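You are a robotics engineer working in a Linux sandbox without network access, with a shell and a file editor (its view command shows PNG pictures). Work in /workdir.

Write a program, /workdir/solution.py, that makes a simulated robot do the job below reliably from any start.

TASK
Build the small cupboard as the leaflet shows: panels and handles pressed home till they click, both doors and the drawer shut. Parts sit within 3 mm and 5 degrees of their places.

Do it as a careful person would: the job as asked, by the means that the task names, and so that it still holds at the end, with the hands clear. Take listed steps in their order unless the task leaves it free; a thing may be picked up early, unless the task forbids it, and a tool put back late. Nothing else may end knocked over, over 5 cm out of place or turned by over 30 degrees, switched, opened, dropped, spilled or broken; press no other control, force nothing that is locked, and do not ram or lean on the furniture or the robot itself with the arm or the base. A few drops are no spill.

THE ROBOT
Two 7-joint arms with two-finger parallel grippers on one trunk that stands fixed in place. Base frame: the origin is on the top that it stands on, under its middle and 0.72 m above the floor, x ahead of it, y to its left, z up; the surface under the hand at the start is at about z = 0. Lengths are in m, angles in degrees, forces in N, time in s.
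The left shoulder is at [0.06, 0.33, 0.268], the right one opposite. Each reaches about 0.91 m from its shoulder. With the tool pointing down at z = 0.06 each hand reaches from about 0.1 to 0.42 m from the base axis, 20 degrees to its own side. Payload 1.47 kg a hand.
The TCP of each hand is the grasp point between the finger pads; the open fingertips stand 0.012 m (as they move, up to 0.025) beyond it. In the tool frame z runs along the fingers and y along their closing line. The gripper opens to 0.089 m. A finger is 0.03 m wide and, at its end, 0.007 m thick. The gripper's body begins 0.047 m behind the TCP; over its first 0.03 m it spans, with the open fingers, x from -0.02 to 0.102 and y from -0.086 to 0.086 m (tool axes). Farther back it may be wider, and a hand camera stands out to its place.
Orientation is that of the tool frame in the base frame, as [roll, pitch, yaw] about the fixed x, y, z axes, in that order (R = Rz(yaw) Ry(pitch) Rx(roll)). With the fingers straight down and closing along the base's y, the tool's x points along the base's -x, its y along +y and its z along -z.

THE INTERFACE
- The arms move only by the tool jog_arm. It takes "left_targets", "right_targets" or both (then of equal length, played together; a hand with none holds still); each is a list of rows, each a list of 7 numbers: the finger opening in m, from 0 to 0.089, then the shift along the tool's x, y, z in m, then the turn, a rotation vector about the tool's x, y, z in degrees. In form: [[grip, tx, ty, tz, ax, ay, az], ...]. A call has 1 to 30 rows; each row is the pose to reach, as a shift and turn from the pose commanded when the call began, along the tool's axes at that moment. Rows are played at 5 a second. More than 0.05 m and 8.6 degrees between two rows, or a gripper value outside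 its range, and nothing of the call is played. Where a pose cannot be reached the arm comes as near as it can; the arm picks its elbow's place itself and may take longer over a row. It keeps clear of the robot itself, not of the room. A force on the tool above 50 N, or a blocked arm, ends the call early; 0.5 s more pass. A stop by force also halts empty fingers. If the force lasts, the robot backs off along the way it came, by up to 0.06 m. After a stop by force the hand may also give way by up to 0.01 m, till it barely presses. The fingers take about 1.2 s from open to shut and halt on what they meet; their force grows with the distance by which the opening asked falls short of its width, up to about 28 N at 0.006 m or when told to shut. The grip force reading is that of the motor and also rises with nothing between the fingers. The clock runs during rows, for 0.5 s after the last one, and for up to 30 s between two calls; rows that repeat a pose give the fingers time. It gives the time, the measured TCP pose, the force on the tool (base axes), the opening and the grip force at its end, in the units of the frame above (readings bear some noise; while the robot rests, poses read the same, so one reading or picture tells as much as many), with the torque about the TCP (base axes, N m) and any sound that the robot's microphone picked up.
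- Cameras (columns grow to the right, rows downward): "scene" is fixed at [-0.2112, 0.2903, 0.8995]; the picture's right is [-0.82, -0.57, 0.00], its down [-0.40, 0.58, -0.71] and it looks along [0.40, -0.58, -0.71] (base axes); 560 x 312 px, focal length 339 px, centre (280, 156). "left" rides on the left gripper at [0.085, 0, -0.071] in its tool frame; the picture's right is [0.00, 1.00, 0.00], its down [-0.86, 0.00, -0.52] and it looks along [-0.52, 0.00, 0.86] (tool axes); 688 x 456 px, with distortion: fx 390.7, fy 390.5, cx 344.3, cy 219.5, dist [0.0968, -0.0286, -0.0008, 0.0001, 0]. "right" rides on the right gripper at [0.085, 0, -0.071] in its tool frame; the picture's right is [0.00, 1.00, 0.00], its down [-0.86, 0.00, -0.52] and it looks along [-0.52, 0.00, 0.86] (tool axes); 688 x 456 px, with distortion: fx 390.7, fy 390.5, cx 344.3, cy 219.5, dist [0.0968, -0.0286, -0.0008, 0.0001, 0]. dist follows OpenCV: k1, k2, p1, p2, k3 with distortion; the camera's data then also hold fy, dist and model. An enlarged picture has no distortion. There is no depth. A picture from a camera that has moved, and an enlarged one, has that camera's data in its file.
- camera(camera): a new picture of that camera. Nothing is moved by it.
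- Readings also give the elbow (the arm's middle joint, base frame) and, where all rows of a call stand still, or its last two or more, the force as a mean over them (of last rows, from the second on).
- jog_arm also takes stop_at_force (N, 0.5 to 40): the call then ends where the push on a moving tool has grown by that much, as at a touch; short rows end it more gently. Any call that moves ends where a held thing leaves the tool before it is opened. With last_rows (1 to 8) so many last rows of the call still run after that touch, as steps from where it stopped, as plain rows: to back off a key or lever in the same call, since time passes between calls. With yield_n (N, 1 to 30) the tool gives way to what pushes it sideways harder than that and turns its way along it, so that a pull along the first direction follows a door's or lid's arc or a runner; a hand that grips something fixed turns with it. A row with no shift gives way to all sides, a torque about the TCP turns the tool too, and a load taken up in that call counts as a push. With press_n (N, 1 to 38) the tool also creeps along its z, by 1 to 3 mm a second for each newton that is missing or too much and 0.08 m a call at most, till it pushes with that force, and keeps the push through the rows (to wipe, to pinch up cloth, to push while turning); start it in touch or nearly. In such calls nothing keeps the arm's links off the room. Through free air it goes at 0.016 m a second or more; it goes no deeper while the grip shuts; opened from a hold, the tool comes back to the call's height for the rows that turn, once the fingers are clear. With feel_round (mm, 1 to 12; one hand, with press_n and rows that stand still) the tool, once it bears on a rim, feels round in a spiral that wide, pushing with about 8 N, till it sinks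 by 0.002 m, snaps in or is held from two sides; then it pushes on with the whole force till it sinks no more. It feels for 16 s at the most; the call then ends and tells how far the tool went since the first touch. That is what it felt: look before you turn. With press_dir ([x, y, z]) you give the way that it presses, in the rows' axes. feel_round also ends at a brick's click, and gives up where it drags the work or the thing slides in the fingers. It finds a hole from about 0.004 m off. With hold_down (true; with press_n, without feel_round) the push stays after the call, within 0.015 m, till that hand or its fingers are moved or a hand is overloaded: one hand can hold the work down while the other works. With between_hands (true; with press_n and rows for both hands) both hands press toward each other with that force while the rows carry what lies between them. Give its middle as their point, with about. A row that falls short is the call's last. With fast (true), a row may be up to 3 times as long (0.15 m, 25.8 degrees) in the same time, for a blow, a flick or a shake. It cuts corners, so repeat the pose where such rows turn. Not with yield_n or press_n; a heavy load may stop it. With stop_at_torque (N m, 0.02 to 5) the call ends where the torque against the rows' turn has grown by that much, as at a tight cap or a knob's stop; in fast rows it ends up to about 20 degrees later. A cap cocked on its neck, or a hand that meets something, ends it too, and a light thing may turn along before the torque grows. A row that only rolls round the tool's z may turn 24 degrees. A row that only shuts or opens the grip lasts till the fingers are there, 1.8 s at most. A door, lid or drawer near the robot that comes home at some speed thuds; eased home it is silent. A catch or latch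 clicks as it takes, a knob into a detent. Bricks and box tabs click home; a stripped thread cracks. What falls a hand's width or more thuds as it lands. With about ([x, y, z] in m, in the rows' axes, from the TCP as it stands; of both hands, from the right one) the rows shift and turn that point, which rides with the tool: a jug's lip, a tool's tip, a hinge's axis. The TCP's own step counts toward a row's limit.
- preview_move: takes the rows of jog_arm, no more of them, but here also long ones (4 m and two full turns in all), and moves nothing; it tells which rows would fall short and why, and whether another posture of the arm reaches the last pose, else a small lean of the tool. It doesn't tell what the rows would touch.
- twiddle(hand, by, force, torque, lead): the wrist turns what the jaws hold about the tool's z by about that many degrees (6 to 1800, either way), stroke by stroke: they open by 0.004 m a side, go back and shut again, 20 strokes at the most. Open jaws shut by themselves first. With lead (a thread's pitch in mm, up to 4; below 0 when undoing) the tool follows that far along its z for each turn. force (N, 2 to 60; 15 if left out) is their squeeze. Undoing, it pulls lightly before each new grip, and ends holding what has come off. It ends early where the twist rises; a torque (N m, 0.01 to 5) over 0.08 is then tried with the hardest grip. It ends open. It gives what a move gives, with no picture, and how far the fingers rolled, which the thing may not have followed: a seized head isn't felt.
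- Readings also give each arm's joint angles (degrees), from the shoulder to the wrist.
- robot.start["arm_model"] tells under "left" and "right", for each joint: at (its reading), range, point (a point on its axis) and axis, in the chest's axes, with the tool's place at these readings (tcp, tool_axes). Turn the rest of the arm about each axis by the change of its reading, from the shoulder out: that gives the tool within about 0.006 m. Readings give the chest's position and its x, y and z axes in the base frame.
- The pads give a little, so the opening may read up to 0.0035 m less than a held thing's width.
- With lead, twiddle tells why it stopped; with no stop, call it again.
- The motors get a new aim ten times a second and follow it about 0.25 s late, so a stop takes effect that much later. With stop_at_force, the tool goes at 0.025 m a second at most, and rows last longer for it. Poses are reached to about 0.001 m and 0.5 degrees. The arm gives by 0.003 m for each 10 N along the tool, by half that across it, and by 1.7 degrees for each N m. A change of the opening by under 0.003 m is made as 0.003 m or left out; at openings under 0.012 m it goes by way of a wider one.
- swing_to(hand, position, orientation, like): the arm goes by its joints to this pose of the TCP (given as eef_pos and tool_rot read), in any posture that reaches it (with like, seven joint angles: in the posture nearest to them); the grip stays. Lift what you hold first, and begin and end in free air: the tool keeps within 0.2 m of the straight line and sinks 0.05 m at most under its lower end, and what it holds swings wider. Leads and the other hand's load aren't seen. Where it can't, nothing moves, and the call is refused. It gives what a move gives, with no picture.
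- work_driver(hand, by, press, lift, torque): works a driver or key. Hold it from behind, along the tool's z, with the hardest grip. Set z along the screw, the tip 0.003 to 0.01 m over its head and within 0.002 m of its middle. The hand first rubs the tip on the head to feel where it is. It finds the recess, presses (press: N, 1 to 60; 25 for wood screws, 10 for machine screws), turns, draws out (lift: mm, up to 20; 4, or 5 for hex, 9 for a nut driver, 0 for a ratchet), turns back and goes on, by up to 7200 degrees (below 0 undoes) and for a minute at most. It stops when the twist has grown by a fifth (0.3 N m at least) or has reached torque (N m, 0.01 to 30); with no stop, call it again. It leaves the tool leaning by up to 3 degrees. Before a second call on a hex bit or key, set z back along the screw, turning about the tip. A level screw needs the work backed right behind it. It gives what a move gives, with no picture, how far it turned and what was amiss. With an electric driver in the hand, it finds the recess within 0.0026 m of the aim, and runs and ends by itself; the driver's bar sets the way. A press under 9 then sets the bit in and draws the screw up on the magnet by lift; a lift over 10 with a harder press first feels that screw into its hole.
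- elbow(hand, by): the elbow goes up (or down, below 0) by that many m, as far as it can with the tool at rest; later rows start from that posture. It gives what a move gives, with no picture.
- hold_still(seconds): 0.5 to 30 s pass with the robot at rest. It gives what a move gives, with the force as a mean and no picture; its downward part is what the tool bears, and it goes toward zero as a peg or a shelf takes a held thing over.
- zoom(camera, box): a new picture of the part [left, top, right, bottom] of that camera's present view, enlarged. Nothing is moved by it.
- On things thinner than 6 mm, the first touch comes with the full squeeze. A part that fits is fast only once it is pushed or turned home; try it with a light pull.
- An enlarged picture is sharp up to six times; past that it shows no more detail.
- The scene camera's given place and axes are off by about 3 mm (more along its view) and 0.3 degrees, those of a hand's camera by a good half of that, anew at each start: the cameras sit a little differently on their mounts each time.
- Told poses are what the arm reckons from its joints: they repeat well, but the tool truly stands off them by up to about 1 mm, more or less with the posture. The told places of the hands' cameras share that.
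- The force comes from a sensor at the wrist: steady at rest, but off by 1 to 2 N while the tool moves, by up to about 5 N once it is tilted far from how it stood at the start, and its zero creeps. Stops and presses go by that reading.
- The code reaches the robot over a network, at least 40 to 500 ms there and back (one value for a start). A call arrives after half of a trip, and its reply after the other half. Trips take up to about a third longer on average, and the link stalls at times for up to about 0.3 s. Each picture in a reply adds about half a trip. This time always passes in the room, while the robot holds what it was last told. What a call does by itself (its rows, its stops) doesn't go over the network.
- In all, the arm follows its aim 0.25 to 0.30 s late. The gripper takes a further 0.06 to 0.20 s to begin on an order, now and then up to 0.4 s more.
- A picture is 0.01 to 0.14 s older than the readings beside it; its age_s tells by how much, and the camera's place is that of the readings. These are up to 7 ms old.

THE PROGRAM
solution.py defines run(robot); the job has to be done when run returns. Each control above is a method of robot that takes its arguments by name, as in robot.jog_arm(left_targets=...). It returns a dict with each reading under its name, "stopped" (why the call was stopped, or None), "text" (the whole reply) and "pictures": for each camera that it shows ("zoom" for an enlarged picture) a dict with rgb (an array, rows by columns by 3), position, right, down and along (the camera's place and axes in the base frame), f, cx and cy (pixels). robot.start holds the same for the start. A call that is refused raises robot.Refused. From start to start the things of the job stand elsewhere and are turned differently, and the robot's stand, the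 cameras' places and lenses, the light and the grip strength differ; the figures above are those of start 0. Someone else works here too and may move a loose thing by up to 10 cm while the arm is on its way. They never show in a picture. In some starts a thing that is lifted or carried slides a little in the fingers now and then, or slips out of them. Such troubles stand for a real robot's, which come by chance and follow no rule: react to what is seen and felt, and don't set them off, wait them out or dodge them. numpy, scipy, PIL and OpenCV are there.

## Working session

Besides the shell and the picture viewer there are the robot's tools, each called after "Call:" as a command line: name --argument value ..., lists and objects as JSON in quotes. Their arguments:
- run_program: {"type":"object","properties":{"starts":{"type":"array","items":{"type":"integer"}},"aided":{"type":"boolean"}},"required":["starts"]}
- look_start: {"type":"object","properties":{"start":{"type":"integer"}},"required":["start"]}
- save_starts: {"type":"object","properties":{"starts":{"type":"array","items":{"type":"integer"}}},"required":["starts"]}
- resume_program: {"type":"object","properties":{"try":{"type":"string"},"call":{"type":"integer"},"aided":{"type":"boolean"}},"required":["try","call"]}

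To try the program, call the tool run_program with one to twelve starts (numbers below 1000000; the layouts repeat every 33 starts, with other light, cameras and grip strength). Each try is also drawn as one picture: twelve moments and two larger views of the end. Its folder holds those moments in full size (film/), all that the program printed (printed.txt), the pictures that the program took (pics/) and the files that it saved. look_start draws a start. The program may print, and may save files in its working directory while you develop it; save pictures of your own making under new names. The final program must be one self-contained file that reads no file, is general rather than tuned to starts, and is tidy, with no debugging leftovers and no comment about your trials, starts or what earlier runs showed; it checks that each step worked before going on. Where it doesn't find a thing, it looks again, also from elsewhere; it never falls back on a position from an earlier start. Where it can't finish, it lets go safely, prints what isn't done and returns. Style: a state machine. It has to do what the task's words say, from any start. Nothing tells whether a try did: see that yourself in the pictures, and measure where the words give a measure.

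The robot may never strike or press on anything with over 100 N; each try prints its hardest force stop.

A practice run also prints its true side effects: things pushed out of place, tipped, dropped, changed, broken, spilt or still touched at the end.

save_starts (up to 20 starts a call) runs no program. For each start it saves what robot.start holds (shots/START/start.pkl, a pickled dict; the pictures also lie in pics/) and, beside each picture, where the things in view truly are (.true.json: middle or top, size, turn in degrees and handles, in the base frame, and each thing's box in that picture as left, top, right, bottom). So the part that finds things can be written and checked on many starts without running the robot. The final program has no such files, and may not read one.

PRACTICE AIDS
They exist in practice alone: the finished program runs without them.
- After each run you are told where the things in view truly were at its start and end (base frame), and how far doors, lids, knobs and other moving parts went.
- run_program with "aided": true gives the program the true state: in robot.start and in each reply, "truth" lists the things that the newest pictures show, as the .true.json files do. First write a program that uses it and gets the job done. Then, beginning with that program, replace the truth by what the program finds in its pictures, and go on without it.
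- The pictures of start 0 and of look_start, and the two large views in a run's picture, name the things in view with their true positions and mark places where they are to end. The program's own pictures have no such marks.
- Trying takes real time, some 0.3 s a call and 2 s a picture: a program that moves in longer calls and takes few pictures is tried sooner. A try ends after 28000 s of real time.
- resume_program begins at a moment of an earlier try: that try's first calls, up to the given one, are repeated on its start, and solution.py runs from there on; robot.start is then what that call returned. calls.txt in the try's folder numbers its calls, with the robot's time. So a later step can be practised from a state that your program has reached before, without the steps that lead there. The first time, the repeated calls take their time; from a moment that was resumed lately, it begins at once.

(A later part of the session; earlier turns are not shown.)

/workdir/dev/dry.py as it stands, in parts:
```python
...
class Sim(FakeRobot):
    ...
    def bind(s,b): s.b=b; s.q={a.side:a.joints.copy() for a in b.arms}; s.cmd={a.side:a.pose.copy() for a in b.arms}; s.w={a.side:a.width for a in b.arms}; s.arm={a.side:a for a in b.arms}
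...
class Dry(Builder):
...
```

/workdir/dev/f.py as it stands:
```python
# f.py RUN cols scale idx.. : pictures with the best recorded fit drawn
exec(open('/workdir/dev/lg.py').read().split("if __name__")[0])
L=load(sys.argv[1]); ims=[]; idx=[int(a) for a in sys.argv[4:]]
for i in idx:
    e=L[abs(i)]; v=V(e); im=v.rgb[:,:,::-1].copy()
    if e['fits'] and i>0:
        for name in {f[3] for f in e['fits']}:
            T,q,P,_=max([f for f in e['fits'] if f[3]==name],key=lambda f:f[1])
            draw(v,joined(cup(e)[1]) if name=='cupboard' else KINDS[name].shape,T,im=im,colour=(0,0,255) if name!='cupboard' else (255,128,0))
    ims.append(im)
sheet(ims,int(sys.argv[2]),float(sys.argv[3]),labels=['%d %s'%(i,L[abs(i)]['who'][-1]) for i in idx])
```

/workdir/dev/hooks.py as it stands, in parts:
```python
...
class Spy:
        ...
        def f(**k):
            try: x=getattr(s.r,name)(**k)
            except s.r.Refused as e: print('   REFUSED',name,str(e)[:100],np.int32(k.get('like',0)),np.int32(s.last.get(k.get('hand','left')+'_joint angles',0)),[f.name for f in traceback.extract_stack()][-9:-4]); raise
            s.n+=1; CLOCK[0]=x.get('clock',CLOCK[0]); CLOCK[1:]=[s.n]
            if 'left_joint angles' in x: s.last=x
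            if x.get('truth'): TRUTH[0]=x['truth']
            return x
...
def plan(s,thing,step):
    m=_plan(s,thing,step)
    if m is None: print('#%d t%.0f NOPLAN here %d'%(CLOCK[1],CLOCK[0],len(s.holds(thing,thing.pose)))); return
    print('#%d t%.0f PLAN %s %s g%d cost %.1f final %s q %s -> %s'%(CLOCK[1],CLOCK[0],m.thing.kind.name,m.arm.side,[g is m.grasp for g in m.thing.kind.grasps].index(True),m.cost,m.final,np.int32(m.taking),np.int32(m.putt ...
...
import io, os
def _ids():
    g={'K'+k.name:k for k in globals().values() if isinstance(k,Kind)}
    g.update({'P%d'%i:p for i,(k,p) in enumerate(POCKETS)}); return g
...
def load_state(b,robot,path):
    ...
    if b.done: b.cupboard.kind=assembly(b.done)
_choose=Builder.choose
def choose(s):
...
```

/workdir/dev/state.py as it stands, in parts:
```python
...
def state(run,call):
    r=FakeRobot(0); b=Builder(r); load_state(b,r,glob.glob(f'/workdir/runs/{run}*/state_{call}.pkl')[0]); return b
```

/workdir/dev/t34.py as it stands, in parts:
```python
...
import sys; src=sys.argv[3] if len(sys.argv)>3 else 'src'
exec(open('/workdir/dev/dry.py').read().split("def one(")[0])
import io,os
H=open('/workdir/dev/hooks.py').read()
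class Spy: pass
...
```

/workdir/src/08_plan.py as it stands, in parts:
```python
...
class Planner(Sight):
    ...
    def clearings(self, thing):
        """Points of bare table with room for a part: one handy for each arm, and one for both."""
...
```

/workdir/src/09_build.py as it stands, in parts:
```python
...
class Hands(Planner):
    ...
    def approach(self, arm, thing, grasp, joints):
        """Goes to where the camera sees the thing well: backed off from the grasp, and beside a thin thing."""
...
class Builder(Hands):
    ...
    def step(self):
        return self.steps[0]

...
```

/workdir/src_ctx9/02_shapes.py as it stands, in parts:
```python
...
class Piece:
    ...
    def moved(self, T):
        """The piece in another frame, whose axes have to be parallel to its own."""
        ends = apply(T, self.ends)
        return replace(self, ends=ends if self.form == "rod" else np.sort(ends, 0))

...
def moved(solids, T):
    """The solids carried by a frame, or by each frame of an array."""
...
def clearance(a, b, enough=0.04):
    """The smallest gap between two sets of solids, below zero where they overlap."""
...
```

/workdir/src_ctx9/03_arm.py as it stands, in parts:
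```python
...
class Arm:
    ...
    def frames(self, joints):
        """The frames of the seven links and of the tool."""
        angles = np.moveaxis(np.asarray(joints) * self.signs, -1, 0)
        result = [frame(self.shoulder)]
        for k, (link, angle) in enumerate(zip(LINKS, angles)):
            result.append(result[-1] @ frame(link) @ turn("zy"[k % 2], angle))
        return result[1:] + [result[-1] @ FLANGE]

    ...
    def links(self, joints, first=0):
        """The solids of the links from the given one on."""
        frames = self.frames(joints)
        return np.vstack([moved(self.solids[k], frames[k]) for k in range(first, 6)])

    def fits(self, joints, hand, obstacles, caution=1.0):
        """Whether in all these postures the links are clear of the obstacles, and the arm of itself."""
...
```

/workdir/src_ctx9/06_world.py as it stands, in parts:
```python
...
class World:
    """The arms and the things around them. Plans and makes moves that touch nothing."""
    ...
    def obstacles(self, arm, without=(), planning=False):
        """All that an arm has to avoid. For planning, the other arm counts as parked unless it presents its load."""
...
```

```bash
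cd /workdir; cat runs/036_start280/printed.txt | tail -5; awk '/FAULT .*0.7, /,0' runs/036_start280/out.txt | cut -c1-190 | grep -v "upend z" | head -60
```

```text
in 13 troubles 14 Not done: drawer calls 1299 clock 3027 real 4733 cpu 641 views 217
FAULT ('drop', 0.7, 0.15, -9)
Trouble: dropped on purpose.
  v52 pinpoint shelf [ 33.2  91.  -31.5] [-26.4  -7.6  10.2] q0.33
  v52 seek shelf 277.8 -431.4 29.9 y9.4 t179.8 q0.80
  v55 pinpoint shelf [-0.1 -0.3 -0.5] [-0.5 -0.5 -0. ] q0.92
  v55 seek shelf 277.6 -431.2 30.5 y9.4 t179.6 q0.92
  v55 lying shelf 277.6 -431.1 30.0 y9.3 t180.0 q0.86
  confirm shelf True 277.6 -431.1 30.0 y9.3 t180.0 False err [0.4 1.2] 0.3 tilt 180/180
  v56 r observe cupboard [-0.3  0.8  0. ] [ 0.   0.  -0.1] q0.87 err [ 0.3 -0.9] -0.4 
  v56 check cupboard [-0.1 -0.6 -0. ] [ 0.   0.  -1.1] q0.84
  v56 check cupboard [-0.2 -0.  -0.3] [ 0.   0.  -0.2] q0.87
   truth: cup [ 0.7 -0.7] -0.4 | door hand [-25.8 -60.8 112. ] y-1 t0 | door hand [ 25.3 -60.7 112. ] y-1 t0
#512 t1063 NOPLAN here 0
Trouble: the shelf lay upside down.
  v59 pinpoint shelf [ 0.1 -0.8  1.1] [ 0.4  0.1 -0.1] q0.85
  v59 seek shelf 256.1 -300.2 59.7 y9.2 t90.5 q0.85
  v62 pinpoint shelf [ 0.1 -0.5 -0.1] [-0.1  0.2 -0.2] q0.84
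  v62 seek shelf 256.1 -300.2 59.2 y9.4 t90.4 q0.84
  v62 lying shelf 256.1 -300.2 60.0 y9.3 t90.0 q0.81
  confirm shelf True 256.1 -300.2 60.0 y9.3 t90.0 False err [ 0.5 -0. ] 0.3 tilt 90/90
  v63 r observe cupboard [ 0.2 -0.3  0. ] [ 0.  0. -0.] q0.86 err [ 0.5 -1.3] -0.4 
  v63 check cupboard [ 0.  -0.5 -0.1] [ 0.   0.  -0.9] q0.85
  v63 check cupboard [-0.3  0.1 -0.3] [ 0.   0.  -0.2] q0.87
   truth: cup [ 1.  -0.9] -0.4 | door hand [-25.8 -60.8 112. ] y-1 t0 | door hand [ 25.3 -60.7 112. ] y-1 t0
#538 t1140 PLAN shelf right g1 cost 2.7 final True q [ -59   16   15  146   30   76 -166] -> [ 44 -22   0 149 -25  65 -55]
  v64 r observe shelf [ 0.  0. -0.] [0.  0.1 0. ] q1.00 err [ 0.6 -0. ] 0.4 tilt 90/90 
   #548 r travel z219.4 F[ 0.6 -0.6  0.2] w0.0 row 7: the held thing left the tool; the commanded pose is now the mea 
Trouble: the shelf slipped out of the fingers.
  v67 pinpoint shelf [ 56.5 -42.4  55.5] [ -1.9 -24.7  36. ] q0.22
  v67 seek shelf 344.2 -358.7 7.8 y-46.3 t4.8 q0.91
  v70 pinpoint shelf [-0.1 -0.2  0.1] [-0.2 -0.   0. ] q0.95
  v70 seek shelf 342.1 -358.6 29.8 y133.7 t175.2 q0.89
  v70 lying shelf 342.6 -359.0 30.0 y-46.5 t180.0 q0.56
  confirm shelf True 344.0 -358.9 7.9 y-46.3 t4.7 False err [ 0.9 -0. ] 0.7 tilt 5/5
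  v71 r observe cupboard [0.5 0.6 0. ] [ 0.   0.  -0.2] q0.89 err [ 0.6 -1.6] 0.3 
  v71 check cupboard [-0. -0. -0.] [0. 0. 0.] q0.87
  v71 check cupboard [-0.2 -0.  -0.3] [ 0.   0.  -0.2] q0.87
   truth: cup [ 1.2 -1.2] 0.3 | door hand [-25.7 -60.8 112. ] y1 t0 | door hand [ 26.3 -60.3 112. ] y0 t0
#566 t1202 PLAN shelf right g3 cost 0.3 final True q [ -5 -18   0 170   0  22 130] -> [ 28 -29   0 154   0  54  96]
  v72 r observe shelf [ 0.2 -0.5  0. ] [0. 0. 0.] q0.87 err [ 1.2 -0.5] 0.7 tilt 5/5 
   #578 r sound z183.9 F[ 0.4 -0.2 -0.9] w12.1  
   #579 r sound z177.3 F[ 0.1  0.2 -0.1] w12.1 row 7: F 
      sounded -0.5 applied 0.0
   #584 r lower z174.7 F[ 0.5  0.2 -0.9] w12.1 row 7: F 
      h4.9 (0.0 0.0)
   #585 r lower z174.0 F[ 0.1  0.3 -1. ] w12.1 row 3: F 
      h4.2 (0.0 0.0)
   #586 r lower z170.2 F[ 0.1 -0.6  1. ] w12.1 row 6: F 
      h0.4 (0.0 0.0)
   #587 r press z170.2 F[0.1 0.3 6.2] w12.1  
   #588 r press z170.0 F[ 0.7 -0.7 14.2] w12.1  
   #589 r press z169.8 F[-0.2 -0.4 22.3] w12.1  
   #590 r press z168.8 F[ 2.   0.5 28.2] w12.1  snap
   #591 r press z168.7 F[0.6 1.1 3.4] w12.1  
The shelf is in.
  v73 r observe cupboard [ 0.5 -0.5  0. ] [0. 0. 0.] q0.92 err [ 0.2 -1.7] 0.3 
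   truth: cup [ 0.8 -1.5] 0.3 | shelf [  0.   0. 137.] y0 t0
#596 t1258 PLAN low back right g0 cost 0.1 final True q [ 63  -1   0 150   0  30 -52] -> [ 37 -28   0 150   0  58  15]
  v74 r observe insert [ 0.8 -0.9  0. ] [0.  0.  0.2] q0.82 err [0.6 0.4] 0.2 
#598 t1263 PLAN low back right g0 cost 0.1 final True q [ 63  -1   0 150   0  30 -52] -> [ 37 -28   0 150   0  58  15]
```

```bash
cd /workdir; awk '/FAULT .*0.16, /,0' runs/036_start280/out.txt | cut -c1-190 | head -70
```

```text
FAULT ('drop', 0.16, 0.15, 0)
   #1063 r bring z207.1 F[ 0.7 -0.4  0.4] w49.6  thud
Trouble: dropped on purpose.
  v144 pinpoint drawer [  -3.1 -150.7    5. ] [13.6  0.7  4.9] q0.64
  v144 seek drawer 606.8 -537.2 10.3 y-38.3 t71.0 q0.71
  v147 pinpoint drawer [ 0.4 -0.2 -0.5] [ 0.4 -0.2  0.2] q0.75
  v147 seek drawer 607.3 -537.1 10.0 y-38.4 t71.4 q0.76
  v147 lying drawer 647.5 -494.7 0.0 y137.7 t0.0 q0.39
  confirm drawer True 607.3 -537.1 10.0 y-38.4 t71.4 False err [ 2.2 -0.2] 0.6 tilt 71/111
  v148 r observe cupboard [0.1 0.1 0. ] [ 0.  0. -0.] q0.84 err [ 0.1 -1.7] 0.5 
   truth: cup [ 0.8 -1.5] 0.5 | carrying  [  0.   0. 243.] y0 t0
#1082 t2297 PLAN drawer right g11 cost 8.5 final False q [-47  32   0 115  73  78  31] -> [ 31  27   0 110   0  42  31]
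  v149 r observe drawer [  0.    4.3 -12.7] [0.  0.2 0.1] q0.46 err [2.4 4.1] 0.8 tilt 71/111 
Trouble: the fingers missed the drawer.
#1093 t2350 PLAN drawer right g21 cost 8.5 final False q [-45  55   0  75  71  82  48] -> [39 53  0 65  0 60 84]
  v150 r observe drawer [ -4.4  19.2 -56.9] [ -0.  -10.8  -3.6] q0.26 err [-11.1  21.8] 4.2 tilt 71/117 NOT SEEN
Trouble: the drawer is not where it was.
  v153 pinpoint drawer [-5.9 -5.6  7.7] [ -6.4 -13.3  -5.9] q0.74
  v153 seek drawer 597.0 -540.6 7.1 y-53.0 t65.0 q0.75
  v156 pinpoint drawer [ 0.6  0.1 -0.2] [ 0.2 -0.6  0.5] q0.75
  v156 seek drawer 618.9 -525.6 -0.7 y-53.4 t80.5 q0.69
  v156 lying drawer 558.6 -569.8 34.4 y126.7 t129.3 q0.44
  confirm drawer True 597.6 -540.9 7.0 y-53.3 t65.2 False err [1.1 0.1] 0.7 tilt 65/117
  v157 r observe cupboard [-0.2  0.2  0. ] [ 0.  0. -0.] q0.84 err [-0.  -1.4] 0.5 
   truth: cup [ 0.5 -1.3] 0.5 | carrying  [  0.   0. 243.] y0 t0
#1115 t2438 PLAN drawer right g16 cost 8.6 final False q [ -44   41    0   97   79   65 -135] -> [ 34  54   0  62   0  62 -55]
  v158 r observe drawer [ 0.1 -0.4  0.8] [-0.  -0.4 -0.2] q0.76 err [ 1.2 -0.3] 0.2 tilt 65/117 
   #1131 r put_down z70.5 F[ 0.3 -0.2  0.2] w0.0  
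   #1132 r put_down z53.0 F[ 0.2  0.2 -0.3] w0.0  
#1134 t2511 PLAN drawer right g3 cost 0.1 final True q [33 34  0 99  0 46 33] -> [ 11 -30   0 149   0  60 -10]
  v159 r observe drawer [0. 0. 0.] [0. 0. 0.] q-0.33 err [-27.7 575.1] 27.0 tilt 0/122 NOT SEEN
Trouble: the drawer is not where it was.
  v162 pinpoint drawer [0. 0. 0.] [0. 0. 0.] q-0.33
  v162 seek drawer 313.4 -180.7 104.4 y22.5 t92.0 q0.89
  v165 pinpoint drawer [ 25.   22.  -14.1] [6.1 1.7 4.8] q0.88
  v165 seek drawer 312.3 -134.1 80.6 y17.2 t106.7 q0.77
  v165 lying drawer 323.4 -136.5 104.5 y-164.2 t90.0 q0.74
  confirm drawer True 342.1 -184.9 82.8 y20.9 t86.0 False err [-94.2  52.4] -42.1 tilt 86/122
  v166 r observe cupboard [-0.1 -0.5  0. ] [0.  0.  0.2] q-0.09 err [-0.2 -1.9] 0.7 NOT SEEN
  v167 r observe cupboard [-0.4  0.4  0. ] [ 0.  0. -0.] q-0.15 err [-0.4 -1. ] 0.5 NOT SEEN
  v168 r observe cupboard [-1.3 -9.9  0. ] [  0.    0.  -14.2] q0.21 err [  1.5 -11.3] -13.7 NOT SEEN
Trouble: the cupboard is not where it was.
  v171 pinpoint cupboard [-0.2 -0.   0. ] [0.  0.  0.1] q-0.11
  v171 seek cupboard 326.5 -187.2 0.0 y148.2 t0.0 q-0.08
  v174 pinpoint cupboard [-0.3  0.   0. ] [ 0.   0.  -0.2] q-0.29
  v174 seek cupboard 293.1 365.2 0.0 y-178.3 t0.0 q0.37
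  v180 cand 0.79 cupboa 327,-184,22 | 0.35 cupboa 327,-184,-158 | -0.02 cupboa 521,805,-0
  v183 pinpoint cupboard [ 0.2 -0.   0. ] [0.  0.  0.2] q-0.19
  v183 seek cupboard 324.8 -187.5 0.0 y-126.2 t0.0 q0.04
  confirm cupboard False 324.8 -187.5 0.0 y-126.2 t0.0 False err [4.9 0.9] 31.8
  v189 cand 0.72 cupboa 327,-184,22 | 0.24 cupboa 327,-184,-158 | 0.05 cupboa 467,859,41
  v192 pinpoint cupboard [0.3 0.  0. ] [0.  0.  0.4] q-0.19
  v192 seek cupboard 328.0 -194.5 0.0 y-139.2 t0.0 q0.09
  confirm cupboard False 328.0 -194.5 0.0 y-139.2 t0.0 False err [6.8 9.3] 18.8
Trouble: the cupboard is not to be found.
  v195 pinpoint cupboard [-0.2  0.2  0. ] [0. 0. 0.] q-0.14
  v195 seek cupboard 326.8 -170.8 0.0 y-19.9 t0.0 q0.02
  v198 pinpoint cupboard [-0.4  0.1  0. ] [ 0.   0.  -0.2] q-0.28
  v198 seek cupboard 321.0 407.0 -0.0 y95.6 t0.0 q0.37
  v204 cand 0.77 cupboa 327,-184,22 | 0.34 cupboa 327,-184,-158 | -0.02 cupboa 520,805,-0
  v207 pinpoint cupboard [0.1 0.  0. ] [0.  0.  0.2] q-0.19
  v207 seek cupboard 323.3 -192.7 0.0 y-169.8 t0.0 q0.14
  confirm cupboard False 323.3 -192.7 0.0 y-169.8 t0.0 False err [5.4 8.8] -11.8
  v213 cand 0.72 cupboa 327,-185,22 | 0.24 cupboa 327,-185,-158 | 0.05 cupboa 475,859,34
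  v216 pinpoint cupboard [0.4 0.3 0. ] [0.  0.  0.2] q-0.19
  v216 seek cupboard 328.6 -191.7 0.0 y-169.8 t0.0 q0.19
  confirm cupboard False 328.6 -191.7 0.0 y-169.8 t0.0 False err [-0.1  8.8] -11.8
Trouble: the cupboard is not to be found.
Not done: drawer
END calls 1299 clock 3027 real 4733 cpu 641 views 217
```

```bash
cd /workdir; python dev/f.py 036_start280 3 0.6 143 145 146 147 149 158; cp dev/m.png dev/m1.png; python - <<'E'
import cv2,glob,numpy as np
fs=sorted(glob.glob('/workdir/runs/036_start280/film/*.png')); print(fs)
E
```

```text
['/workdir/runs/036_start280/film/00_0s.png', '/workdir/runs/036_start280/film/01_65s.png', '/workdir/runs/036_start280/film/02_164s.png', '/workdir/runs/036_start280/film/03_256s.png', '/workdir/runs/036_start280/film/04_405s.png', '/workdir/runs/036_start280/film/05_781s.png', '/workdir/runs/036_start280/film/06_964s.png', '/workdir/runs/036_start280/film/07_1336s.png', '/workdir/runs/036_start280/film/08_1646s.png', '/workdir/runs/036_start280/film/09_2049s.png', '/workdir/runs/036_start280/film/10_2799s.png', '/workdir/runs/036_start280/film/11_3027s.png']
```

View /workdir/dev/m1.png

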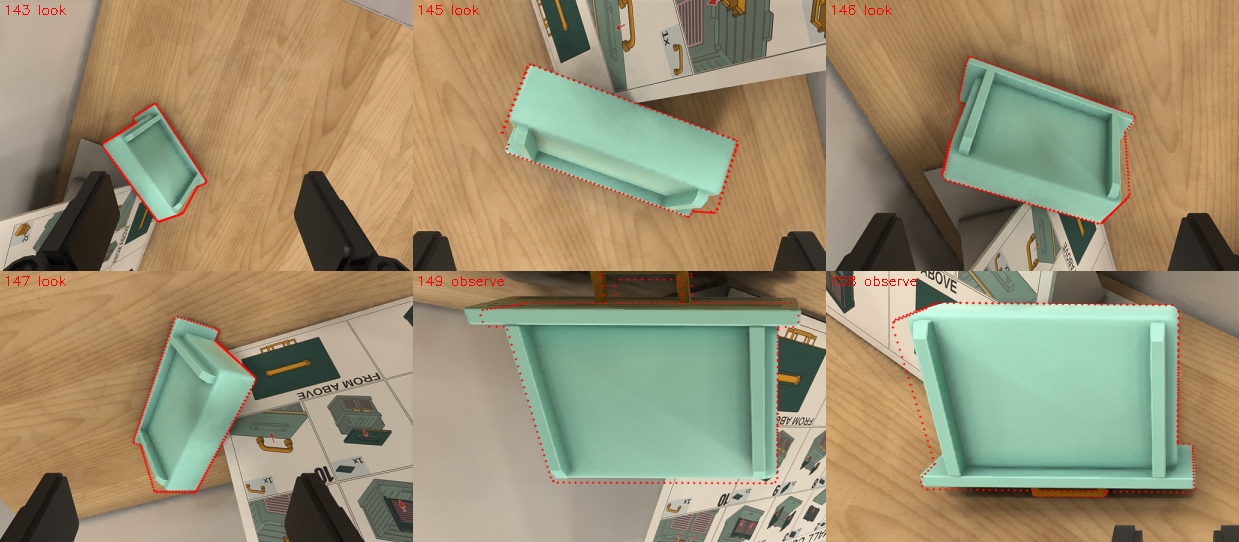

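```bash
cd /workdir; for d in runs/02[6-9]* runs/03*; do f=$d/out.txt; [ -f $f ] || continue; python3 - $f <<'E'
import sys,re
L=open(sys.argv[1]).read().splitlines(); done='built' in ' '.join(L[-3:])
for i,l in enumerate(L):
    if 'slipped out' in l:
        z=[m for m in L[i-2:i] if 'left the tool' in m or 'thud' in m]
        c=[m for m in L[i:i+60] if m.startswith('  confirm') and ' True ' in m[:40]]
        n=[m for m in L[i:] if 'PLAN' in m][:1]
        print(sys.argv[1][5:-8],l[13:-28],'|',z[-1].split()[2:4] if z else '', c[0].split('True')[1][:34] if c else '-', (n[0].split(' q ')[0].split('PLAN')[1][-28:]+(' THEN' if 'THEN' in n[0] else '')) if n else '', 'OK' if done else 'FAIL')
E
done
```

```text
026_start101 right door | ['bring', 'z265.1'] -  FAIL
028_start115 door handle | ['travel', 'z161.1']  363.9 -790.8 0.0 y-88.4 t0.0 Fals right g5 cost 0.1 final True OK
028_start118 left door | ['put_down', 'z237.6']  23.0 -141.7 1.0 y-19.6 t90.7 Fals  FAIL
028_start137 door handle | ['put_down', 'z196.5']  443.6 409.4 8.0 y145.4 t83.6 Fals  FAIL
029_start165 shelf | ['bring', 'z223.4']  257.7 -511.4 0.0 y92.0 t0.0 False right g3 cost 0.7 final True FAIL
029_start165 shelf | ['bring', 'z240.9']  314.3 -319.4 151.2 y-42.6 t179.8   FAIL
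029_start169 shelf | ['bring', 'z244.5']  263.3 -47.4 9.9 y-90.6 t7.2 False right g3 cost 0.3 final True OK
029_start169 drawer | ['put_down', 'z217.6']  469.6 -366.1 0.0 y27.4 t0.0 False right g0 cost 1.2 final True OK
029_start174 low side | ['bring', 'z320.2']  246.3 -58.2 11.3 y-71.8 t46.8 Fal  FAIL
029_start176 door handle | ['bring', 'z196.6']  74.7 -535.0 0.0 y-11.4 t0.0 False right g6 cost 2.9 final True OK
032_start182 left door | ['feel', 'z110.4']  431.5 263.7 5.3 y91.0 t90.0 False ght g14 cost 8.3 final False THEN FAIL
033_start201 low side | ['travel', 'z196.0']  115.7 -147.5 31.8 y89.9 t31.5 Fal right g4 cost 4.9 final True OK
034_start253 door handle | ['travel', 'z275.0']  500.2 53.0 102.3 y91.0 t0.4 False right g0 cost 0.3 final True FAIL
034_start255 shelf | ['travel', 'z258.0']  189.9 -191.4 30.0 y27.0 t180.0 Fa  here 0 FAIL
034_start259 shelf | ['travel', 'z215.8']  375.7 -36.6 128.8 y15.8 t0.2 Fals  left g0 cost 0.3 final True OK
034_start262 drawer | ['travel', 'z217.7']  441.9 -239.4 0.0 y-157.8 t0.0 Fal  left g0 cost 0.2 final True OK
034_start262 drawer | ['travel', 'z278.1']  414.7 -184.5 0.0 y130.1 t0.0 Fals right g3 cost 0.4 final True OK
036_start276 tall back | ['travel', 'z229.3']  496.0 258.7 28.5 y102.8 t45.9 Fal  here 0 FAIL
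036_start280 shelf | ['travel', 'z219.4']  344.0 -358.9 7.9 y-46.3 t4.7 Fals right g3 cost 0.3 final True FAIL
```

```bash
cd /workdir; awk '/FAULT .*0.76, /,0' runs/036_start269/out.txt | cut -c1-190 | head -48
```

```text
FAULT ('drop', 0.76, 0.15, 26)
   #214 l bring z198.1 F[-0.3 -0.6  0. ] w50.1  thud
Trouble: dropped on purpose.
  v32 pinpoint door handle [-13.7  43.7   4.5] [  4.1 -13.6 -21.7] q-0.17
  v32 seek door handle 196.1 -350.4 0.5 y-169.6 t76.7 q0.71
  v35 pinpoint door handle [ 1.7  0.4 -8. ] [-10.3  -8.9   0.2] q0.38
  v35 seek door handle 195.3 -349.4 16.8 y-159.4 t179.5 q0.57
  v35 lying door handle 195.4 -349.6 18.0 y-159.4 t180.0 q0.59
  confirm door handle True 195.4 -349.6 18.0 y-159.4 t180.0 False err [0.4 1.7] 0.6
  v36 l observe cupboard [ 0.2 -0.2  0. ] [0. 0. 0.] q0.84 err [-1.1 -0.9] 0.2 
  v36 check cupboard [ 0.3 -0.3 -0.3] [ 0.   0.  -0.1] q0.74
  v36 check cupboard [-0.  -0.3 -0.6] [ 0.   0.  -0.1] q0.85
   truth: cup [-1.2  0.7] 0.2 | left pink [-42.9 -53.2  71. ] y0 t0 | right pin [ 42.9 -52.9  71. ] y0 t0
#254 t500 PLAN door handle right g59 cost 8.8 final False q [-37 -10   0 169  21  54  13] -> [-10  52   0  70  -6  90  -8]
  v37 r observe door handle [-0.3 -0.8  0. ] [ 0.   0.  -0.2] q0.99 err [-0.6  1.3] 0.4 
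   #273 r put_down z44.9 F[ 0.4  1.1 -0.8] w36.0  
   #274 r put_down z31.0 F[ 0.   1.3 -0.2] w36.0 row 9: F 
#276 t558 PLAN door handle right g62 cost 17.5 final False q [-37 -10   0 168  21  54  13] -> [ 37  79  45  62   0   5 -58]
  v38 r observe door handle [0. 0. 0.] [0. 0. 0.] q-0.37  NOT SEEN
Trouble: the door handle is not where it was.
  v41 pinpoint door handle [0. 0. 0.] [0. 0. 0.] q-0.37
  v41 seek door handle 544.1 -453.2 23.7 y-171.9 t56.2 q1.00
  v44 pinpoint door handle [-3.3 -7.9 -9.1] [26.2 54.8  3. ] q0.47
  v44 seek door handle 551.9 -447.3 18.0 y-86.4 t128.6 q0.49
  v44 lying door handle 549.3 -448.2 19.0 y-91.1 t139.6 q0.44
  confirm door handle False 549.3 -448.2 19.0 y-91.1 t139.6 False err [-1.8  0.3] -1.1
  v47 pinpoint door handle [0. 0. 0.] [0. 0. 0.] q-0.37
  v47 seek door handle 42.8 -77.1 -11.3 y-55.4 t83.6 q0.90
  v50 pinpoint door handle [ -4.1 -20.7   9.4] [  2.6 -19.2 -33.4] q0.43
  v50 seek door handle 60.1 -80.0 19.7 y143.1 t136.4 q0.91
  v50 lying door handle 60.3 -79.5 19.0 y143.1 t139.6 q0.94
  confirm door handle True 60.3 -79.5 19.0 y143.1 t139.6 False err [0.8 0.3] 0.1 tilt 140/139
  v51 r observe cupboard [-0.5  0.6  0. ] [ 0.   0.  -0.1] q0.84 err [-1.5 -0.3] 0.1 
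  v51 check cupboard [ 0.2 -0.1 -0.3] [0. 0. 0.] q0.84
  v51 check cupboard [ 0.1 -0.4  0.2] [0.  0.  0.4] q0.71
   truth: cup [-0.9  1.3] 0.1 | left pink [-42.9 -53.2  71. ] y0 t0 | right pin [ 42.9 -52.9  71. ] y0 t0
#329 t673 PLAN door handle left g27 cost 25.3 final False q [147 103 -90  73  45 121 111] -> [ -20   19    0  126   12   57 -163]
Trouble: the left arm finds no free way.
#334 t701 PLAN door handle left g27 cost 25.8 final False q [147 103 -90  73  45 121 111] -> [ -20   19    0  126   12   57 -163]
Trouble: the left arm finds no free way.
#334 t701 PLAN door handle left g27 cost 26.3 final False q [147 103 -90  73  45 121 111] -> [ -20   19    0  126   12   57 -163]
Trouble: the left arm finds no free way.
#334 t701 PLAN door handle left g27 cost 26.8 final False q [147 103 -90  73  45 121 111] -> [ -20   19    0  126   12   57 -163]
Trouble: the left arm finds no free way.
#334 t701 PLAN door handle left g27 cost 27.3 final False q [147 103 -90  73  45 121 111] -> [ -20   19    0  126   12   57 -163]
Trouble: the left arm finds no free way.
#334 t701 PLAN door handle left g27 cost 27.8 final False q [147 103 -90  73  45 121 111] -> [ -20   19    0  126   12   57 -163]
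Trouble: the left arm finds no free way.
```

```bash
cd /workdir; awk '/FAULT .*0.66, /,0' runs/036_start285/out.txt | cut -c1-190 | head -28
```

```text
FAULT ('drop', 0.66, 0.15, -19)
Trouble: dropped on purpose.
  v69 pinpoint low back [ 70.1 -55.6  10.8] [-18.    6.5   4.6] q0.38
  v69 seek low back 207.6 69.8 5.2 y1.8 t86.0 q0.84
  v72 pinpoint low back [-0.1  0.3 -0.1] [ 1.3 -0.1 -0.1] q0.90
  v72 seek low back 207.4 69.7 4.9 y-178.1 t84.8 q0.90
  v72 lying low back 207.2 70.4 5.0 y-178.0 t90.0 q0.71
  confirm low back True 207.4 69.7 4.9 y1.9 t84.8 False err [1.6 0.7] -0.1 tilt 85/85
  v73 r observe cupboard [ 0.2 -0.3  0. ] [0.  0.  0.2] q0.81 err [1.5 1. ] -0.2 
   truth: cup [1.5 1. ] -0.2 | shelf [  0.   0. 137.] y0 t0
#491 t911 NOPLAN here 0
  v74 l observe low back [-1.5 -0.  -0.3] [-0.   0.1 -0. ] q1.00 err [0.1 0.7] -0.2 tilt 85/85 
   #514 l feel z27.2 F[-0.5  0.2 -0.2] w54.9 row 23: F 
Trouble: the low back lay so badly that it had to be laid out anew.
  v77 pinpoint low back [-1.   0.9 -1.3] [-0.4 -0.2 -0.1] q0.83
  v77 seek low back 1.1 189.1 5.8 y0.3 t91.5 q0.86
  v80 pinpoint low back [ 0.1 -1.   0.2] [-0.8 -0.1 -0.4] q0.90
  v80 seek low back 1.1 188.9 4.8 y0.2 t90.7 q0.90
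  v80 lying low back 1.2 188.9 5.0 y0.2 t90.0 q0.92
  confirm low back True 1.2 188.9 5.0 y0.2 t90.0 False err [0.2 0. ] 0.2 tilt 90/90
  v81 l observe cupboard [-1.6 -0.2  0. ] [0. 0. 0.] q0.83 err [-0.1  0.8] -0.2 
   truth: cup [-0.1  0.8] -0.2 | shelf [  0.   0. 137.] y0 t0
#553 t1041 PLAN low back right g26 cost 9.3 final False q [ 72  35  30 109 -25  41  26] -> [ 39 -32   0 151  31  24 118] THEN g19
Trouble: the right arm finds no free way.
#563 t1081 PLAN low back right g27 cost 9.4 final False q [  72   35   30  109  -25   41 -153] -> [ 39 -32   0 151  31  24 -61] THEN g19
Trouble: the right arm finds no free way.
#563 t1081 PLAN low back right g26 cost 9.8 final False q [ 72  35  30 109 -25  41  26] -> [ 39 -32   0 151  31  24 118] THEN g19
Trouble: the right arm finds no free way.
```

```bash
cd /workdir; cat dev/dry.py | head -80; cat dev/drops.py
```

```text
# kinematic dry run of the whole Builder; perception stubbed by truth
exec(open('/workdir/dev/t13.py').read().split("if __name__")[0])
import traceback
DROP=os.environ.get('DROP')
class Sim(FakeRobot):
    def __init__(s,start):
        super().__init__(start); s.t=0; s.n=0; s.notes=[]; s.grasps={}; s.vias=0
    def bind(s,b): s.b=b; s.q={a.side:a.joints.copy() for a in b.arms}; s.cmd={a.side:a.pose.copy() for a in b.arms}; s.w={a.side:a.width for a in b.arms}; s.arm={a.side:a for a in b.arms}
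    def reply(s,side,pose):
        s.n+=1
        return {f'{side}_eef_pos':pose[:3,3],f'{side}_tool_rot':Rotation.from_matrix(pose[:3,:3]).as_euler('xyz',degrees=True),f'{side}_joint angles':s.q[side],f'{side}_width':s.w[side],f'{side}_ft_force':np.zeros(3),f'{side}_torque':np.zeros(3)}
    def ik(s,a,q,T):
        for _ in range(25):
            F=a.frames(q); e=np.r_[(T-F[7])[:3,3],.3*rotation_vector(T@inverse(F[7]))]
            if np.abs(e).max()<2e-4: break
            ax=np.array([f[:3,2-k%2] for k,f in enumerate(F[:7])])*a.signs[:,None]
            J=np.c_[np.cross(ax,F[7][:3,3]-np.array([f[:3,3] for f in F[:7]])),.3*ax].T
            d=J.T@np.linalg.solve(J@J.T+1e-4*np.eye(6),e)
            J=J*~(((q<=a.limits[0]-5)&(d<0))|((q>=a.limits[1]+5)&(d>0))); d=J.T@np.linalg.solve(J@J.T+1e-4*np.eye(6),e)
            q=np.clip(q+np.clip(np.degrees(d),-10,10),a.limits[0]-5,a.limits[1]+5)
        return q,np.abs(e).max()
    def note(s,x):
        x+=' in '+'>'.join(f.name for f in traceback.extract_stack() if f.filename=='<string>' and f.name not in('note','_call','jog','jog_arm','run','<module>','one'))+' '+s.b.step.kind.name if s.b.steps else ''
        if x not in s.notes: s.notes.append(x)
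    def jog_arm(s,left_targets=None,right_targets=None,**k):
        side='left' if left_targets else 'right'; rows=left_targets or right_targets; a=s.arm[side]; base=s.cmd[side]; prev=base; Q=[]
        for r in rows:
            T=base@twist(np.r_[r[1:4],np.radians(r[4:7])]); d,an=gap(prev,T); assert d<=.05 and an<=8.6,(d,an); prev=T
            s.q[side],e=s.ik(a,s.q[side],T); Q.append(s.q[side]); s.t+=max(.2,d/.025 if 'stop_at_force' in k else 0)
            if e>.002: s.note('SHORT')
        if not a.fits(np.array(Q),a.hand(),s.b.obstacles(a,[s.b.move.thing] if s.b.move else []),0): s.note('LINKS')
        s.cmd[side]=T; s.t+=.9; s.w[side]=max(rows[-1][0],s.grasps[side].width if s.grasps.get(side) else 0)
        return s.reply(side,T)
    def swing_to(s,hand,position,orientation,like):
        if s.arm[hand].load: s.high=max(getattr(s,'high',0),position[2]); s.tilt=max(getattr(s,'tilt',0),180-tilt_of(s.arm[hand].frames(np.array(like))[7]))
        s.t+=1.2+np.abs(s.q[hand]-like).max()/70; s.q[hand]=np.array(like); s.cmd[hand]=frame(position,Rotation.from_euler('xyz',orientation,degrees=True).as_matrix()); return s.reply(hand,s.cmd[hand])
locate=lambda shape,guess,*a:(1,guess)
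class Dry(Builder):
    def view(s,*a,**k): s.robot.t+=1; s.views+=1
    def observe(s,thing,arm,*a): s.view(); s.note(thing,thing.pose,arm); return True
    def calibrate(s,arm):
        v,t=max([(s.vantages(t,[arm]),t) for t in s.standing() if t is s.cupboard or t.kind in BOARDS],key=lambda o:(min(len(o[0]),3),o[1] is s.cupboard))
        if len(v)<3: s.robot.note('CAL%d'%len(v))
        s.circle(v,None,4); arm.lens.calibrated=True
    def check(s):
        if s.done[-1].kind in(*DOORS,CLIP,DRAWER) and not s.vantages(s.cupboard,sides=FRONT): s.robot.note('NOFRONT')
        if s.done[-1].kind in(RIGHT_DOOR,DRAWER):
            for st in s.done[3:5]:
                g=[st]+[o for o in s.done if o.kind is CLIP and gap(o.seat,st.seat)[0]<.09]
                t=Thing(Kind('d',joined([(m.kind,inverse(st.seat)@m.seat) for m in g])),s.cupboard.pose@st.seat); s.spread=lambda *a,**k:1/0; full=s.cupboard.kind; s.cupboard.kind=assembly([o for o in s.done if o not in g])
                try:
                    for sp in st.spots[:len(g)]: s.point_at(t,apply(t.pose,np.array(sp)*MM),t.pose[:3,1],0,(0,12,25,45,65))
                    s.robot.note('NODOORPOKE')
                except ZeroDivisionError: pass
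                del s.spread; s.cupboard.kind=full
        if s.done[-1].kind is DRAWER:
            v=s.vantages(s.cupboard,[s.move.arm],sides=FRONT) or s.vantages(s.cupboard,sides=FRONT)
            if v: c=inverse(s.cupboard.pose)@v[0][1]@CAMERA; s.out+='F%d(%.0f,%.0f)'%(len(v),180-tilt_of(c),np.degrees(np.arctan2(c[0,3],-c[1,3])))
        return super().check()
    def point_at(s,*a):
        r=super().point_at(*a)
        if r is None and a[0].kind is DRAWER: s.robot.note('NOPOKE')
        return r
    def recover(s): s.robot.notes.append('  at '+' > '.join(f.name for f in traceback.extract_tb(s.tb))); return super().recover()
    def look_around(s):
        s.overview(); W=s.W; s.things,s.insert,s.cupboard,s.fixed,s.floor,s.bare=W.things,W.insert,W.cupboard,W.fixed,W.floor,W.bare
        for t in s.things:
            if t.kind in BOARDS: s.look(*s.vantages(t)[0])
        s.surveyed=True; return s.choose
    def choose(s):
        while s.surveyed and s.steps and not s.count(s.step.kind): s.done.append(s.steps.pop(0)); s.cupboard.kind=assembly(s.done); s.out+='? '
        if s.surveyed and s.steps and DROP and len(s.done) not in s.dropped and not s.placed and s.checked and not s.cramped():
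            s.dropped.add(len(s.done)); th=next(t for t in s.things if t.kind is s.step.kind); rng=s.random; a,b=th.middle,s.cupboard.middle; R=th.kind.rests(); old=th.pose,th.pocket; th.pocket=None
            for _ in range(50):
                p=a+rng.uniform()*(b-a)+rng.normal(size=3)*.05; th.pose=th.kind.laid(R[rng.integers(len(R))] if th.kind not in(SHELF,TOP,DRAWER) else np.eye(4),p,rng.uniform(0,360))
                if p[0]>.1 and clearance(th.solids,np.vstack([s.blockers(th),*[x.links(s.parked[x])[:1] for x in s.arms]]))>.003:
                    if not s.plan(th,s.step): s.out+='X'; continue
                    break
            else: th.pose,th.pocket=old
        return super().choose()
# drops.py seed n step.. : can the planner recover a part dropped on the table?
exec(open('/workdir/dev/t13.py').read().split("if __name__")[0])
def scene(s,k):
    W=world_of(s); steps=steps_of_leaflet()
    for st in steps[:k]:
        th=next((t for t in W.things if t.kind is st.kind),None)
        if th: W.things.remove(th)
    if k: W.cupboard.kind=assembly(steps[:k])
    W.cupboard.seen_by=W.left
    return W,steps[k],next((t for t in W.things if t.kind is steps[k].kind),None)
def dropped(seed,k,r=None):
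    rng=np.random.default_rng([seed,k])
    while True:
        s=int(rng.integers(33)); W,st,th=scene(s,k)
        if th is None or W.cramped(st)>0 or least(W.seats(th,st))==np.inf: continue
        a,b=th.middle,W.cupboard.middle; th.pocket=None; R=th.kind.rests(.05); j=rng.integers(len(R)) if r is None else r%len(R)
        for _ in range(20):
            p=a+rng.uniform()*(b-a)+rng.normal(size=3)*.05; th.pose=th.kind.laid(R[j],p,rng.uniform(0,360))
            if p[0]>.02 and clearance(th.solids,np.vstack([W.blockers(th),*[x.links(W.parked[x])[:1] for x in W.arms]]))>.003: return s,W,st,th,j
def updesc(T):
    u=T[2,:3]; i=np.argmax(np.abs(u)); return '+-'[int(u[i]<0)]+'xyz'[i]
if __name__=='__main__':
  seed,n=int(sys.argv[1]),int(sys.argv[2])
  for k in map(int,sys.argv[3:]):
    for i in range(n):
        s,W,st,th,j=dropped(seed+i,k,i); t0=time.time(); out='%d/%d L%d %s up%s at %.2f,%.2f gap%.0f: '%(k,seed+i,s,th.kind.name,updesc(th.pose),*th.middle[:2],1000*clearance(th.solids,W.blockers(th))); W.make_way=lambda *a:None
        try:
            for hop in range(5):
                m=W.plan(th,st)
                if m is None: raise Trouble()
                out+='%s%d(%.1f)'%(m.arm.side[0].upper(),th.kind.grasps.index(m.grasp),m.grasp.cost)
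                if m.then: m=m.then; out+='=%s%d'%(m.arm.side[0].upper(),th.kind.grasps.index(m.grasp))
                if m.final: break
                th.pose,th.pocket=m.goal,W.pocket_at(th.kind,m.goal); out+='>%s>'%('pocket' if th.pocket is not None else updesc(th.pose))
        except Trouble as e: out+='FAIL here=%d'%len(W.holds(th,th.pose))
        print(out,'%.0fs'%(time.time()-t0),flush=True)
```

```bash
cd /workdir; sed -n 81,140p dev/dry.py; cat dev/dryall.sh; sed -n 1,40p dev/t13.py
```

```text
    def take(s,m):
        s.robot.grasps[m.arm.side]=m.grasp; super().take(m); s.out+=m.arm.side[0].upper()+('%.0f'%(m.grasp.cost*10) if m.grasp.cost else '')+('cup(%.0f,%.0f)'%(gap(m.goal,m.thing.pose)[0]*1000,gap(m.goal,m.thing.pose)[1]) if m.thing is s.cupboard else '')+(' ' if m.final else '=' if m.then else '>')
    def let_go(s,arm): s.robot.grasps[arm.side]=None; super().let_go(arm)
    def lower(s,arm,goal,shifts=None): arm.settle(arm.holding(mm(z=14)@goal)); arm.feel(arm.holding(goal)); return np.zeros(3)
    def press(s,arm,*a): s.robot.t+=5; arm.heard='snap'; return True
    def route(s,*a):
        t=time.time(); r=super().route(*a); s.robot.vias+=len(r)-2; s.slow=max(s.slow,time.time()-t); return r
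def one(n,verbose=False,jitter=0):
    global print
    W=world_of(n%33)
    if W is None: print(n,'incomplete'); return
    if n>=33:
        rng=np.random.default_rng(n)
        for t in W.things:
            if t.pocket is None and t.kind not in(INSERT,LEAFLET):
                for k in range(20):
                    old=t.pose; c=frame(t.middle*[1,1,0]); t.pose=shift(*rng.uniform(-.05,.05,2))@c@turn('z',rng.uniform(-30,30))@inverse(c)@old
                    if clearance(t.solids,np.vstack([o.solids for o in W.things if o is not t]))>.015 and min(np.linalg.norm((t.middle-a.shoulder)[:2]) for a in W.arms)>(.19 if t.kind in BOARDS else .115) and t.middle[0]>.1: break
                    t.pose=old
    r=Sim(n%33); b=Dry(r); b.W=W; b.robot=r; r.bind(b); b.out=''; b.dropped=set(); b.views=0; b.slow=0; t0=time.time()
    import builtins; msgs=[]; print=lambda *a,**k:(msgs.append(' '.join(map(str,a))),setattr(b,'tb',sys.exc_info()[2]))
    try: b.run()
    except Exception: msgs.append('Trouble '+traceback.format_exc()[-600:])
    print=builtins.print
    b.out+=' z%.2f t%.0f'%(r.high,r.tilt); print('%2d %s| left %d calls %d t%.0f views %d vias %d slow %.1f cpu %.0f'%(n,b.out,len(b.steps),r.n,r.t,b.views,r.vias,b.slow,time.time()-t0),*['\n      '+m for m in dict.fromkeys(r.notes+[m for m in msgs if 'Trouble' in m])],flush=True)
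    return b
if __name__=='__main__':
    for n in map(int,sys.argv[1:]): one(n)
#!/bin/bash
export OMP_NUM_THREADS=1 OPENBLAS_NUM_THREADS=1; cd /workdir
(python -W ignore dev/dry.py $(seq $1 2 $2) > /tmp/a.txt & python -W ignore dev/dry.py $(seq $(($1+1)) 2 $2) > /tmp/b.txt; wait); cat /tmp/a.txt /tmp/b.txt | sed 's/calls.*slow [0-9.]*//' | cut -c1-150 > /tmp/c.txt
# offline feasibility of all steps on all layouts
exec(open('/workdir/dev/dv.py').read())
from layouts import truth
import os
def alltruth(s):
    T={}
    for t in truth(s): T[(t['name'],tuple(t['centre']))]=t
    for d in glob.glob('/workdir/runs/01[45]_*'):
        if int(d.split('start')[1])%33==s:
            for x in pickle.load(open(d+'/survey.pkl','rb')):
                for t in x[3] or []: T.setdefault((t['name'],tuple(t['centre'])),t)
    return list(T.values())
def world_of(s):
    W=Planner(FakeRobot(s)); W.floor=.15; TT=alltruth(s); names={'small cupboard plinth':PLINTH,'small cupboard shelf':SHELF,'small cupboard top':TOP,'small drawer':DRAWER,'door handle':CLIP,'carrying handle':HANDLE,'packing insert':INSERT,'small cupboard leaflet':LEAFLET}
    for t in TT:
        k=names.get(t['name'])
        if k is None: continue
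        T=tpose(t)
        if k is DRAWER: T=T@mm(0,-42.4)
        if k is CLIP: T=T@mm(0,7.5)
        if k is HANDLE: T=T@mm(0,20,10.25)@turn('x',97.2)
        if k is LEAFLET: T=T@mm(0,-96)@LEAFLET_REST
        if any(o.kind is k and gap(o.pose,T)[0]<.01 for o in W.things) or sum(o.kind is k for o in W.things)>(k is CLIP): continue
        W.things.append(Thing(k,T))
    g=lambda k:next((t for t in W.things if t.kind is k),None)
    if g(INSERT) is None:
        a,b=[np.array(next(t for t in TT if t['name']==n)['centre']) for n in('tall back panel','low back panel')]; u=unit((a-b)[:2])
        W.things.append(Thing(INSERT,flat(*(a[:2]-.11*u),np.degrees(np.arctan2(u[1],u[0]))-90)))
    W.insert,W.cupboard=g(INSERT),g(PLINTH)
    if W.insert is None or W.cupboard is None: return None
    if g(LEAFLET) is None:
        xs=max(t.corners[:,0].max() for t in W.things if abs(t.middle[1]-W.cupboard.middle[1])<.3)
        W.things.append(Thing(LEAFLET,flat(min(.57,max(.51,xs+.02)),W.cupboard.middle[1],-90)@LEAFLET_REST))
    W.things+=[Thing(k,W.insert.pose@p,p) for k,p in POCKETS]
    W.fixed=np.vstack([TABLE,solids_of(box((810,1300),2000,(0,2000)))])
    grid=ground((-0.3,-1.1),(1.1,0.9),CELL); ymin=min(t.corners[:,1].min() for t in W.things)-.03
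    W.bare=grid,np.uint8((grid[...,0]>.1)&(grid[...,0]<.55)&(grid[...,1]>ymin)&(grid[...,1]<W.insert.middle[1]+.25))
    return W
if __name__=='__main__':
  for s in map(int,sys.argv[1:]) if sys.argv[1:] else range(33):
```

```bash
cd /workdir; cp -r src src_ctx10
cat > dev/sim.py <<'E'
# sim.py RUN CALL [nsteps]: kinematic dry run from a checkpoint
exec(open('/workdir/dev/dry.py').read().split("if __name__=='__main__':\n    for n")[0])
import io
H=open('/workdir/dev/hooks.py').read()
class Spy: pass
exec(H[H.index('def _ids'):H.index('_choose=')])
def sim(run,call):
    r=Sim(0); b=Dry(r); load_state(b,r,glob.glob(f'/workdir/runs/{run}*/state_{call}.pkl')[0]); b.robot=r; r.bind(b); b.out=''; b.dropped=set(); b.views=0; b.slow=0
    for a in b.arms: a.robot=r
    return b
def go(b,n=1):
    k=len(b.done)+n; state=b.choose
    while state and len(b.done)<k:
        try: state=state()
        except (Trouble,Slip) as t:
            print('Trouble',t,'|',' > '.join(f.name for f in traceback.extract_tb(sys.exc_info()[2])[1:])); b.tb=sys.exc_info()[2]; b.troubles[len(b.done)]+=t.weight
            if b.move: b.failures[b.move.thing,b.move.arm,b.move.grasp]+=1
            state=b.recover if b.troubles[len(b.done)]<6 else None
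    print(b.out,b.robot.notes)
if __name__=='__main__' and len(sys.argv)>2: go(sim(*sys.argv[1:3]),*map(int,sys.argv[3:]))
E
cat > dev/t46.py <<'E'
exec(open('/workdir/dev/sim.py').read().split("if __name__=='__main__' and len")[0])
b=sim('036_start285',563); th=[t for t in b.things if t.kind is b.step.kind][0]; m=b.plan(th,b.step); arm=m.arm
print([(t.kind.name,np.int32(t.middle*1000)) for t in b.things]); print([np.int32(a.joints) for a in b.arms],[np.int32(b.parked[a]) for a in b.arms])
_route=World.route
def route(s,arm,end,obstacles):
    hand=arm.hand(); print('route',arm.side,np.int32(arm.joints),np.int32(end),np.int32(arm.frames(end)[7][:3,3]*1000))
    for q in (arm.joints,end):
        print([c for c in (1.8,1.4,1,.7,.5,.3) if arm.fits(q,hand,obstacles,c)], clearance(moved(hand,arm.frames(q)[7]),obstacles), clearance(arm.links(q,1),obstacles))
    return _route(s,arm,end,obstacles)
World.route=route
try: b.approach(arm,th,m.grasp,m.taking)
except Trouble as e: print(e)
print(b.clearings(th))
E
python -W ignore dev/t46.py
```

```text
[('leaflet', array([571, -68, 131], dtype=int32)), ('insert', array([314, 250,  13], dtype=int32)), ('low back', array([  1, 161,   5], dtype=int32)), ('low side', array([205, 314,  43], dtype=int32)), ('low side', array([203, 190,  43], dtype=int32)), ('drawer', array([ 546, -489,   27], dtype=int32)), ('carrying handle', array([ 130, -158,    7], dtype=int32)), ('cupboard', array([191, -21,  76], dtype=int32)), ('top', array([403, -93,  16], dtype=int32))]
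[array([-145,  -19,   -4,  124,   -1,   75,    1], dtype=int32), array([-130,  -85,    7,  157, -147,  -39,   81], dtype=int32)] [array([-150,  -19,    0,  124,    0,   74,    0], dtype=int32), array([-150,  -19,    0,  124,    0,   74,    0], dtype=int32)]
route right [-130  -85    7  157 -147  -39   81] [62  9 45 99 -6 74 18] [-65 166 286]
[1.8, 1.4, 1, 0.7, 0.5, 0.3] 0.04 0.04
[1.8, 1.4, 1, 0.7, 0.5, 0.3] 0.04 0.02082762364662539
the right arm finds no free way
[[ 0.    0.16  0.  ]
 [ 0.48  0.49  0.  ]
 [ 0.36 -0.54  0.  ]]
```

```bash
cd /workdir; cat >> dev/t46.py <<'E'
World.route=_route
ob=b.obstacles(arm); end=np.array([62,9,45,99,-6,74,18.]); q0=arm.joints
for a,e in ((q0,b.parked[arm]),(b.parked[arm],end),(np.array([0,-19,0,124,0,74,0.]),end)):
    arm.joints=a; t=time.time()
    try: print(np.int32(World.route(b,arm,e,ob)))
    except Trouble as x: print(x)
    print(time.time()-t)
E
python -W ignore dev/t46.py | tail -22; awk '/^#553/,/^#563/' runs/036_start285/out.txt; sed -n 553,564p runs/036_start285/calls.txt | cut -c1-250
```

```text
[('leaflet', array([571, -68, 131], dtype=int32)), ('insert', array([314, 250,  13], dtype=int32)), ('low back', array([  1, 161,   5], dtype=int32)), ('low side', array([205, 314,  43], dtype=int32)), ('low side', array([203, 190,  43], dtype=int32)), ('drawer', array([ 546, -489,   27], dtype=int32)), ('carrying handle', array([ 130, -158,    7], dtype=int32)), ('cupboard', array([191, -21,  76], dtype=int32)), ('top', array([403, -93,  16], dtype=int32))]
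[array([-145,  -19,   -4,  124,   -1,   75,    1], dtype=int32), array([-130,  -85,    7,  157, -147,  -39,   81], dtype=int32)] [array([-150,  -19,    0,  124,    0,   74,    0], dtype=int32), array([-150,  -19,    0,  124,    0,   74,    0], dtype=int32)]
route right [-130  -85    7  157 -147  -39   81] [62  9 45 99 -6 74 18] [-65 166 286]
[1.8, 1.4, 1, 0.7, 0.5, 0.3] 0.04 0.04
[1.8, 1.4, 1, 0.7, 0.5, 0.3] 0.04 0.02082762364662539
the right arm finds no free way
[[ 0.    0.16  0.  ]
 [ 0.48  0.49  0.  ]
 [ 0.36 -0.54  0.  ]]
[[-130  -85    7  157 -147  -39   81]
 [-150  -19    0  124    0   74    0]]
0.013712167739868164
[[-150  -19    0  124    0   74    0]
 [ -21  -30   63  128    2  102   41]
 [  35   -2   61  112    9   69   20]
 [  62    9   45   99   -6   74   18]]
4.64501690864563
[[  0 -19   0 124   0  74   0]
 [ 56  -6  31 127  -4  59 -42]
 [ 62   9  45  99  -6  74  18]]
0.7549443244934082
#553 t1041 PLAN low back right g26 cost 9.3 final False q [ 72  35  30 109 -25  41  26] -> [ 39 -32   0 151  31  24 118] THEN g19
Trouble: the right arm finds no free way.
#563 t1081 PLAN low back right g27 cost 9.4 final False q [  72   35   30  109  -25   41 -153] -> [ 39 -32   0 151  31  24 -61] THEN g19
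553 1040.8 s zoom
554 1054.6 s jog_arm
555 1056.5 s swing_to
556 1059.1 s swing_to
557 1061.7 s swing_to
558 1064.2 s swing_to
559 1069.3 s swing_to
560 1071.8 s swing_to
561 1073.5 s swing_to
562 1075.8 s swing_to
563 1081.1 s swing_to
564 1112.9 s swing_to
```

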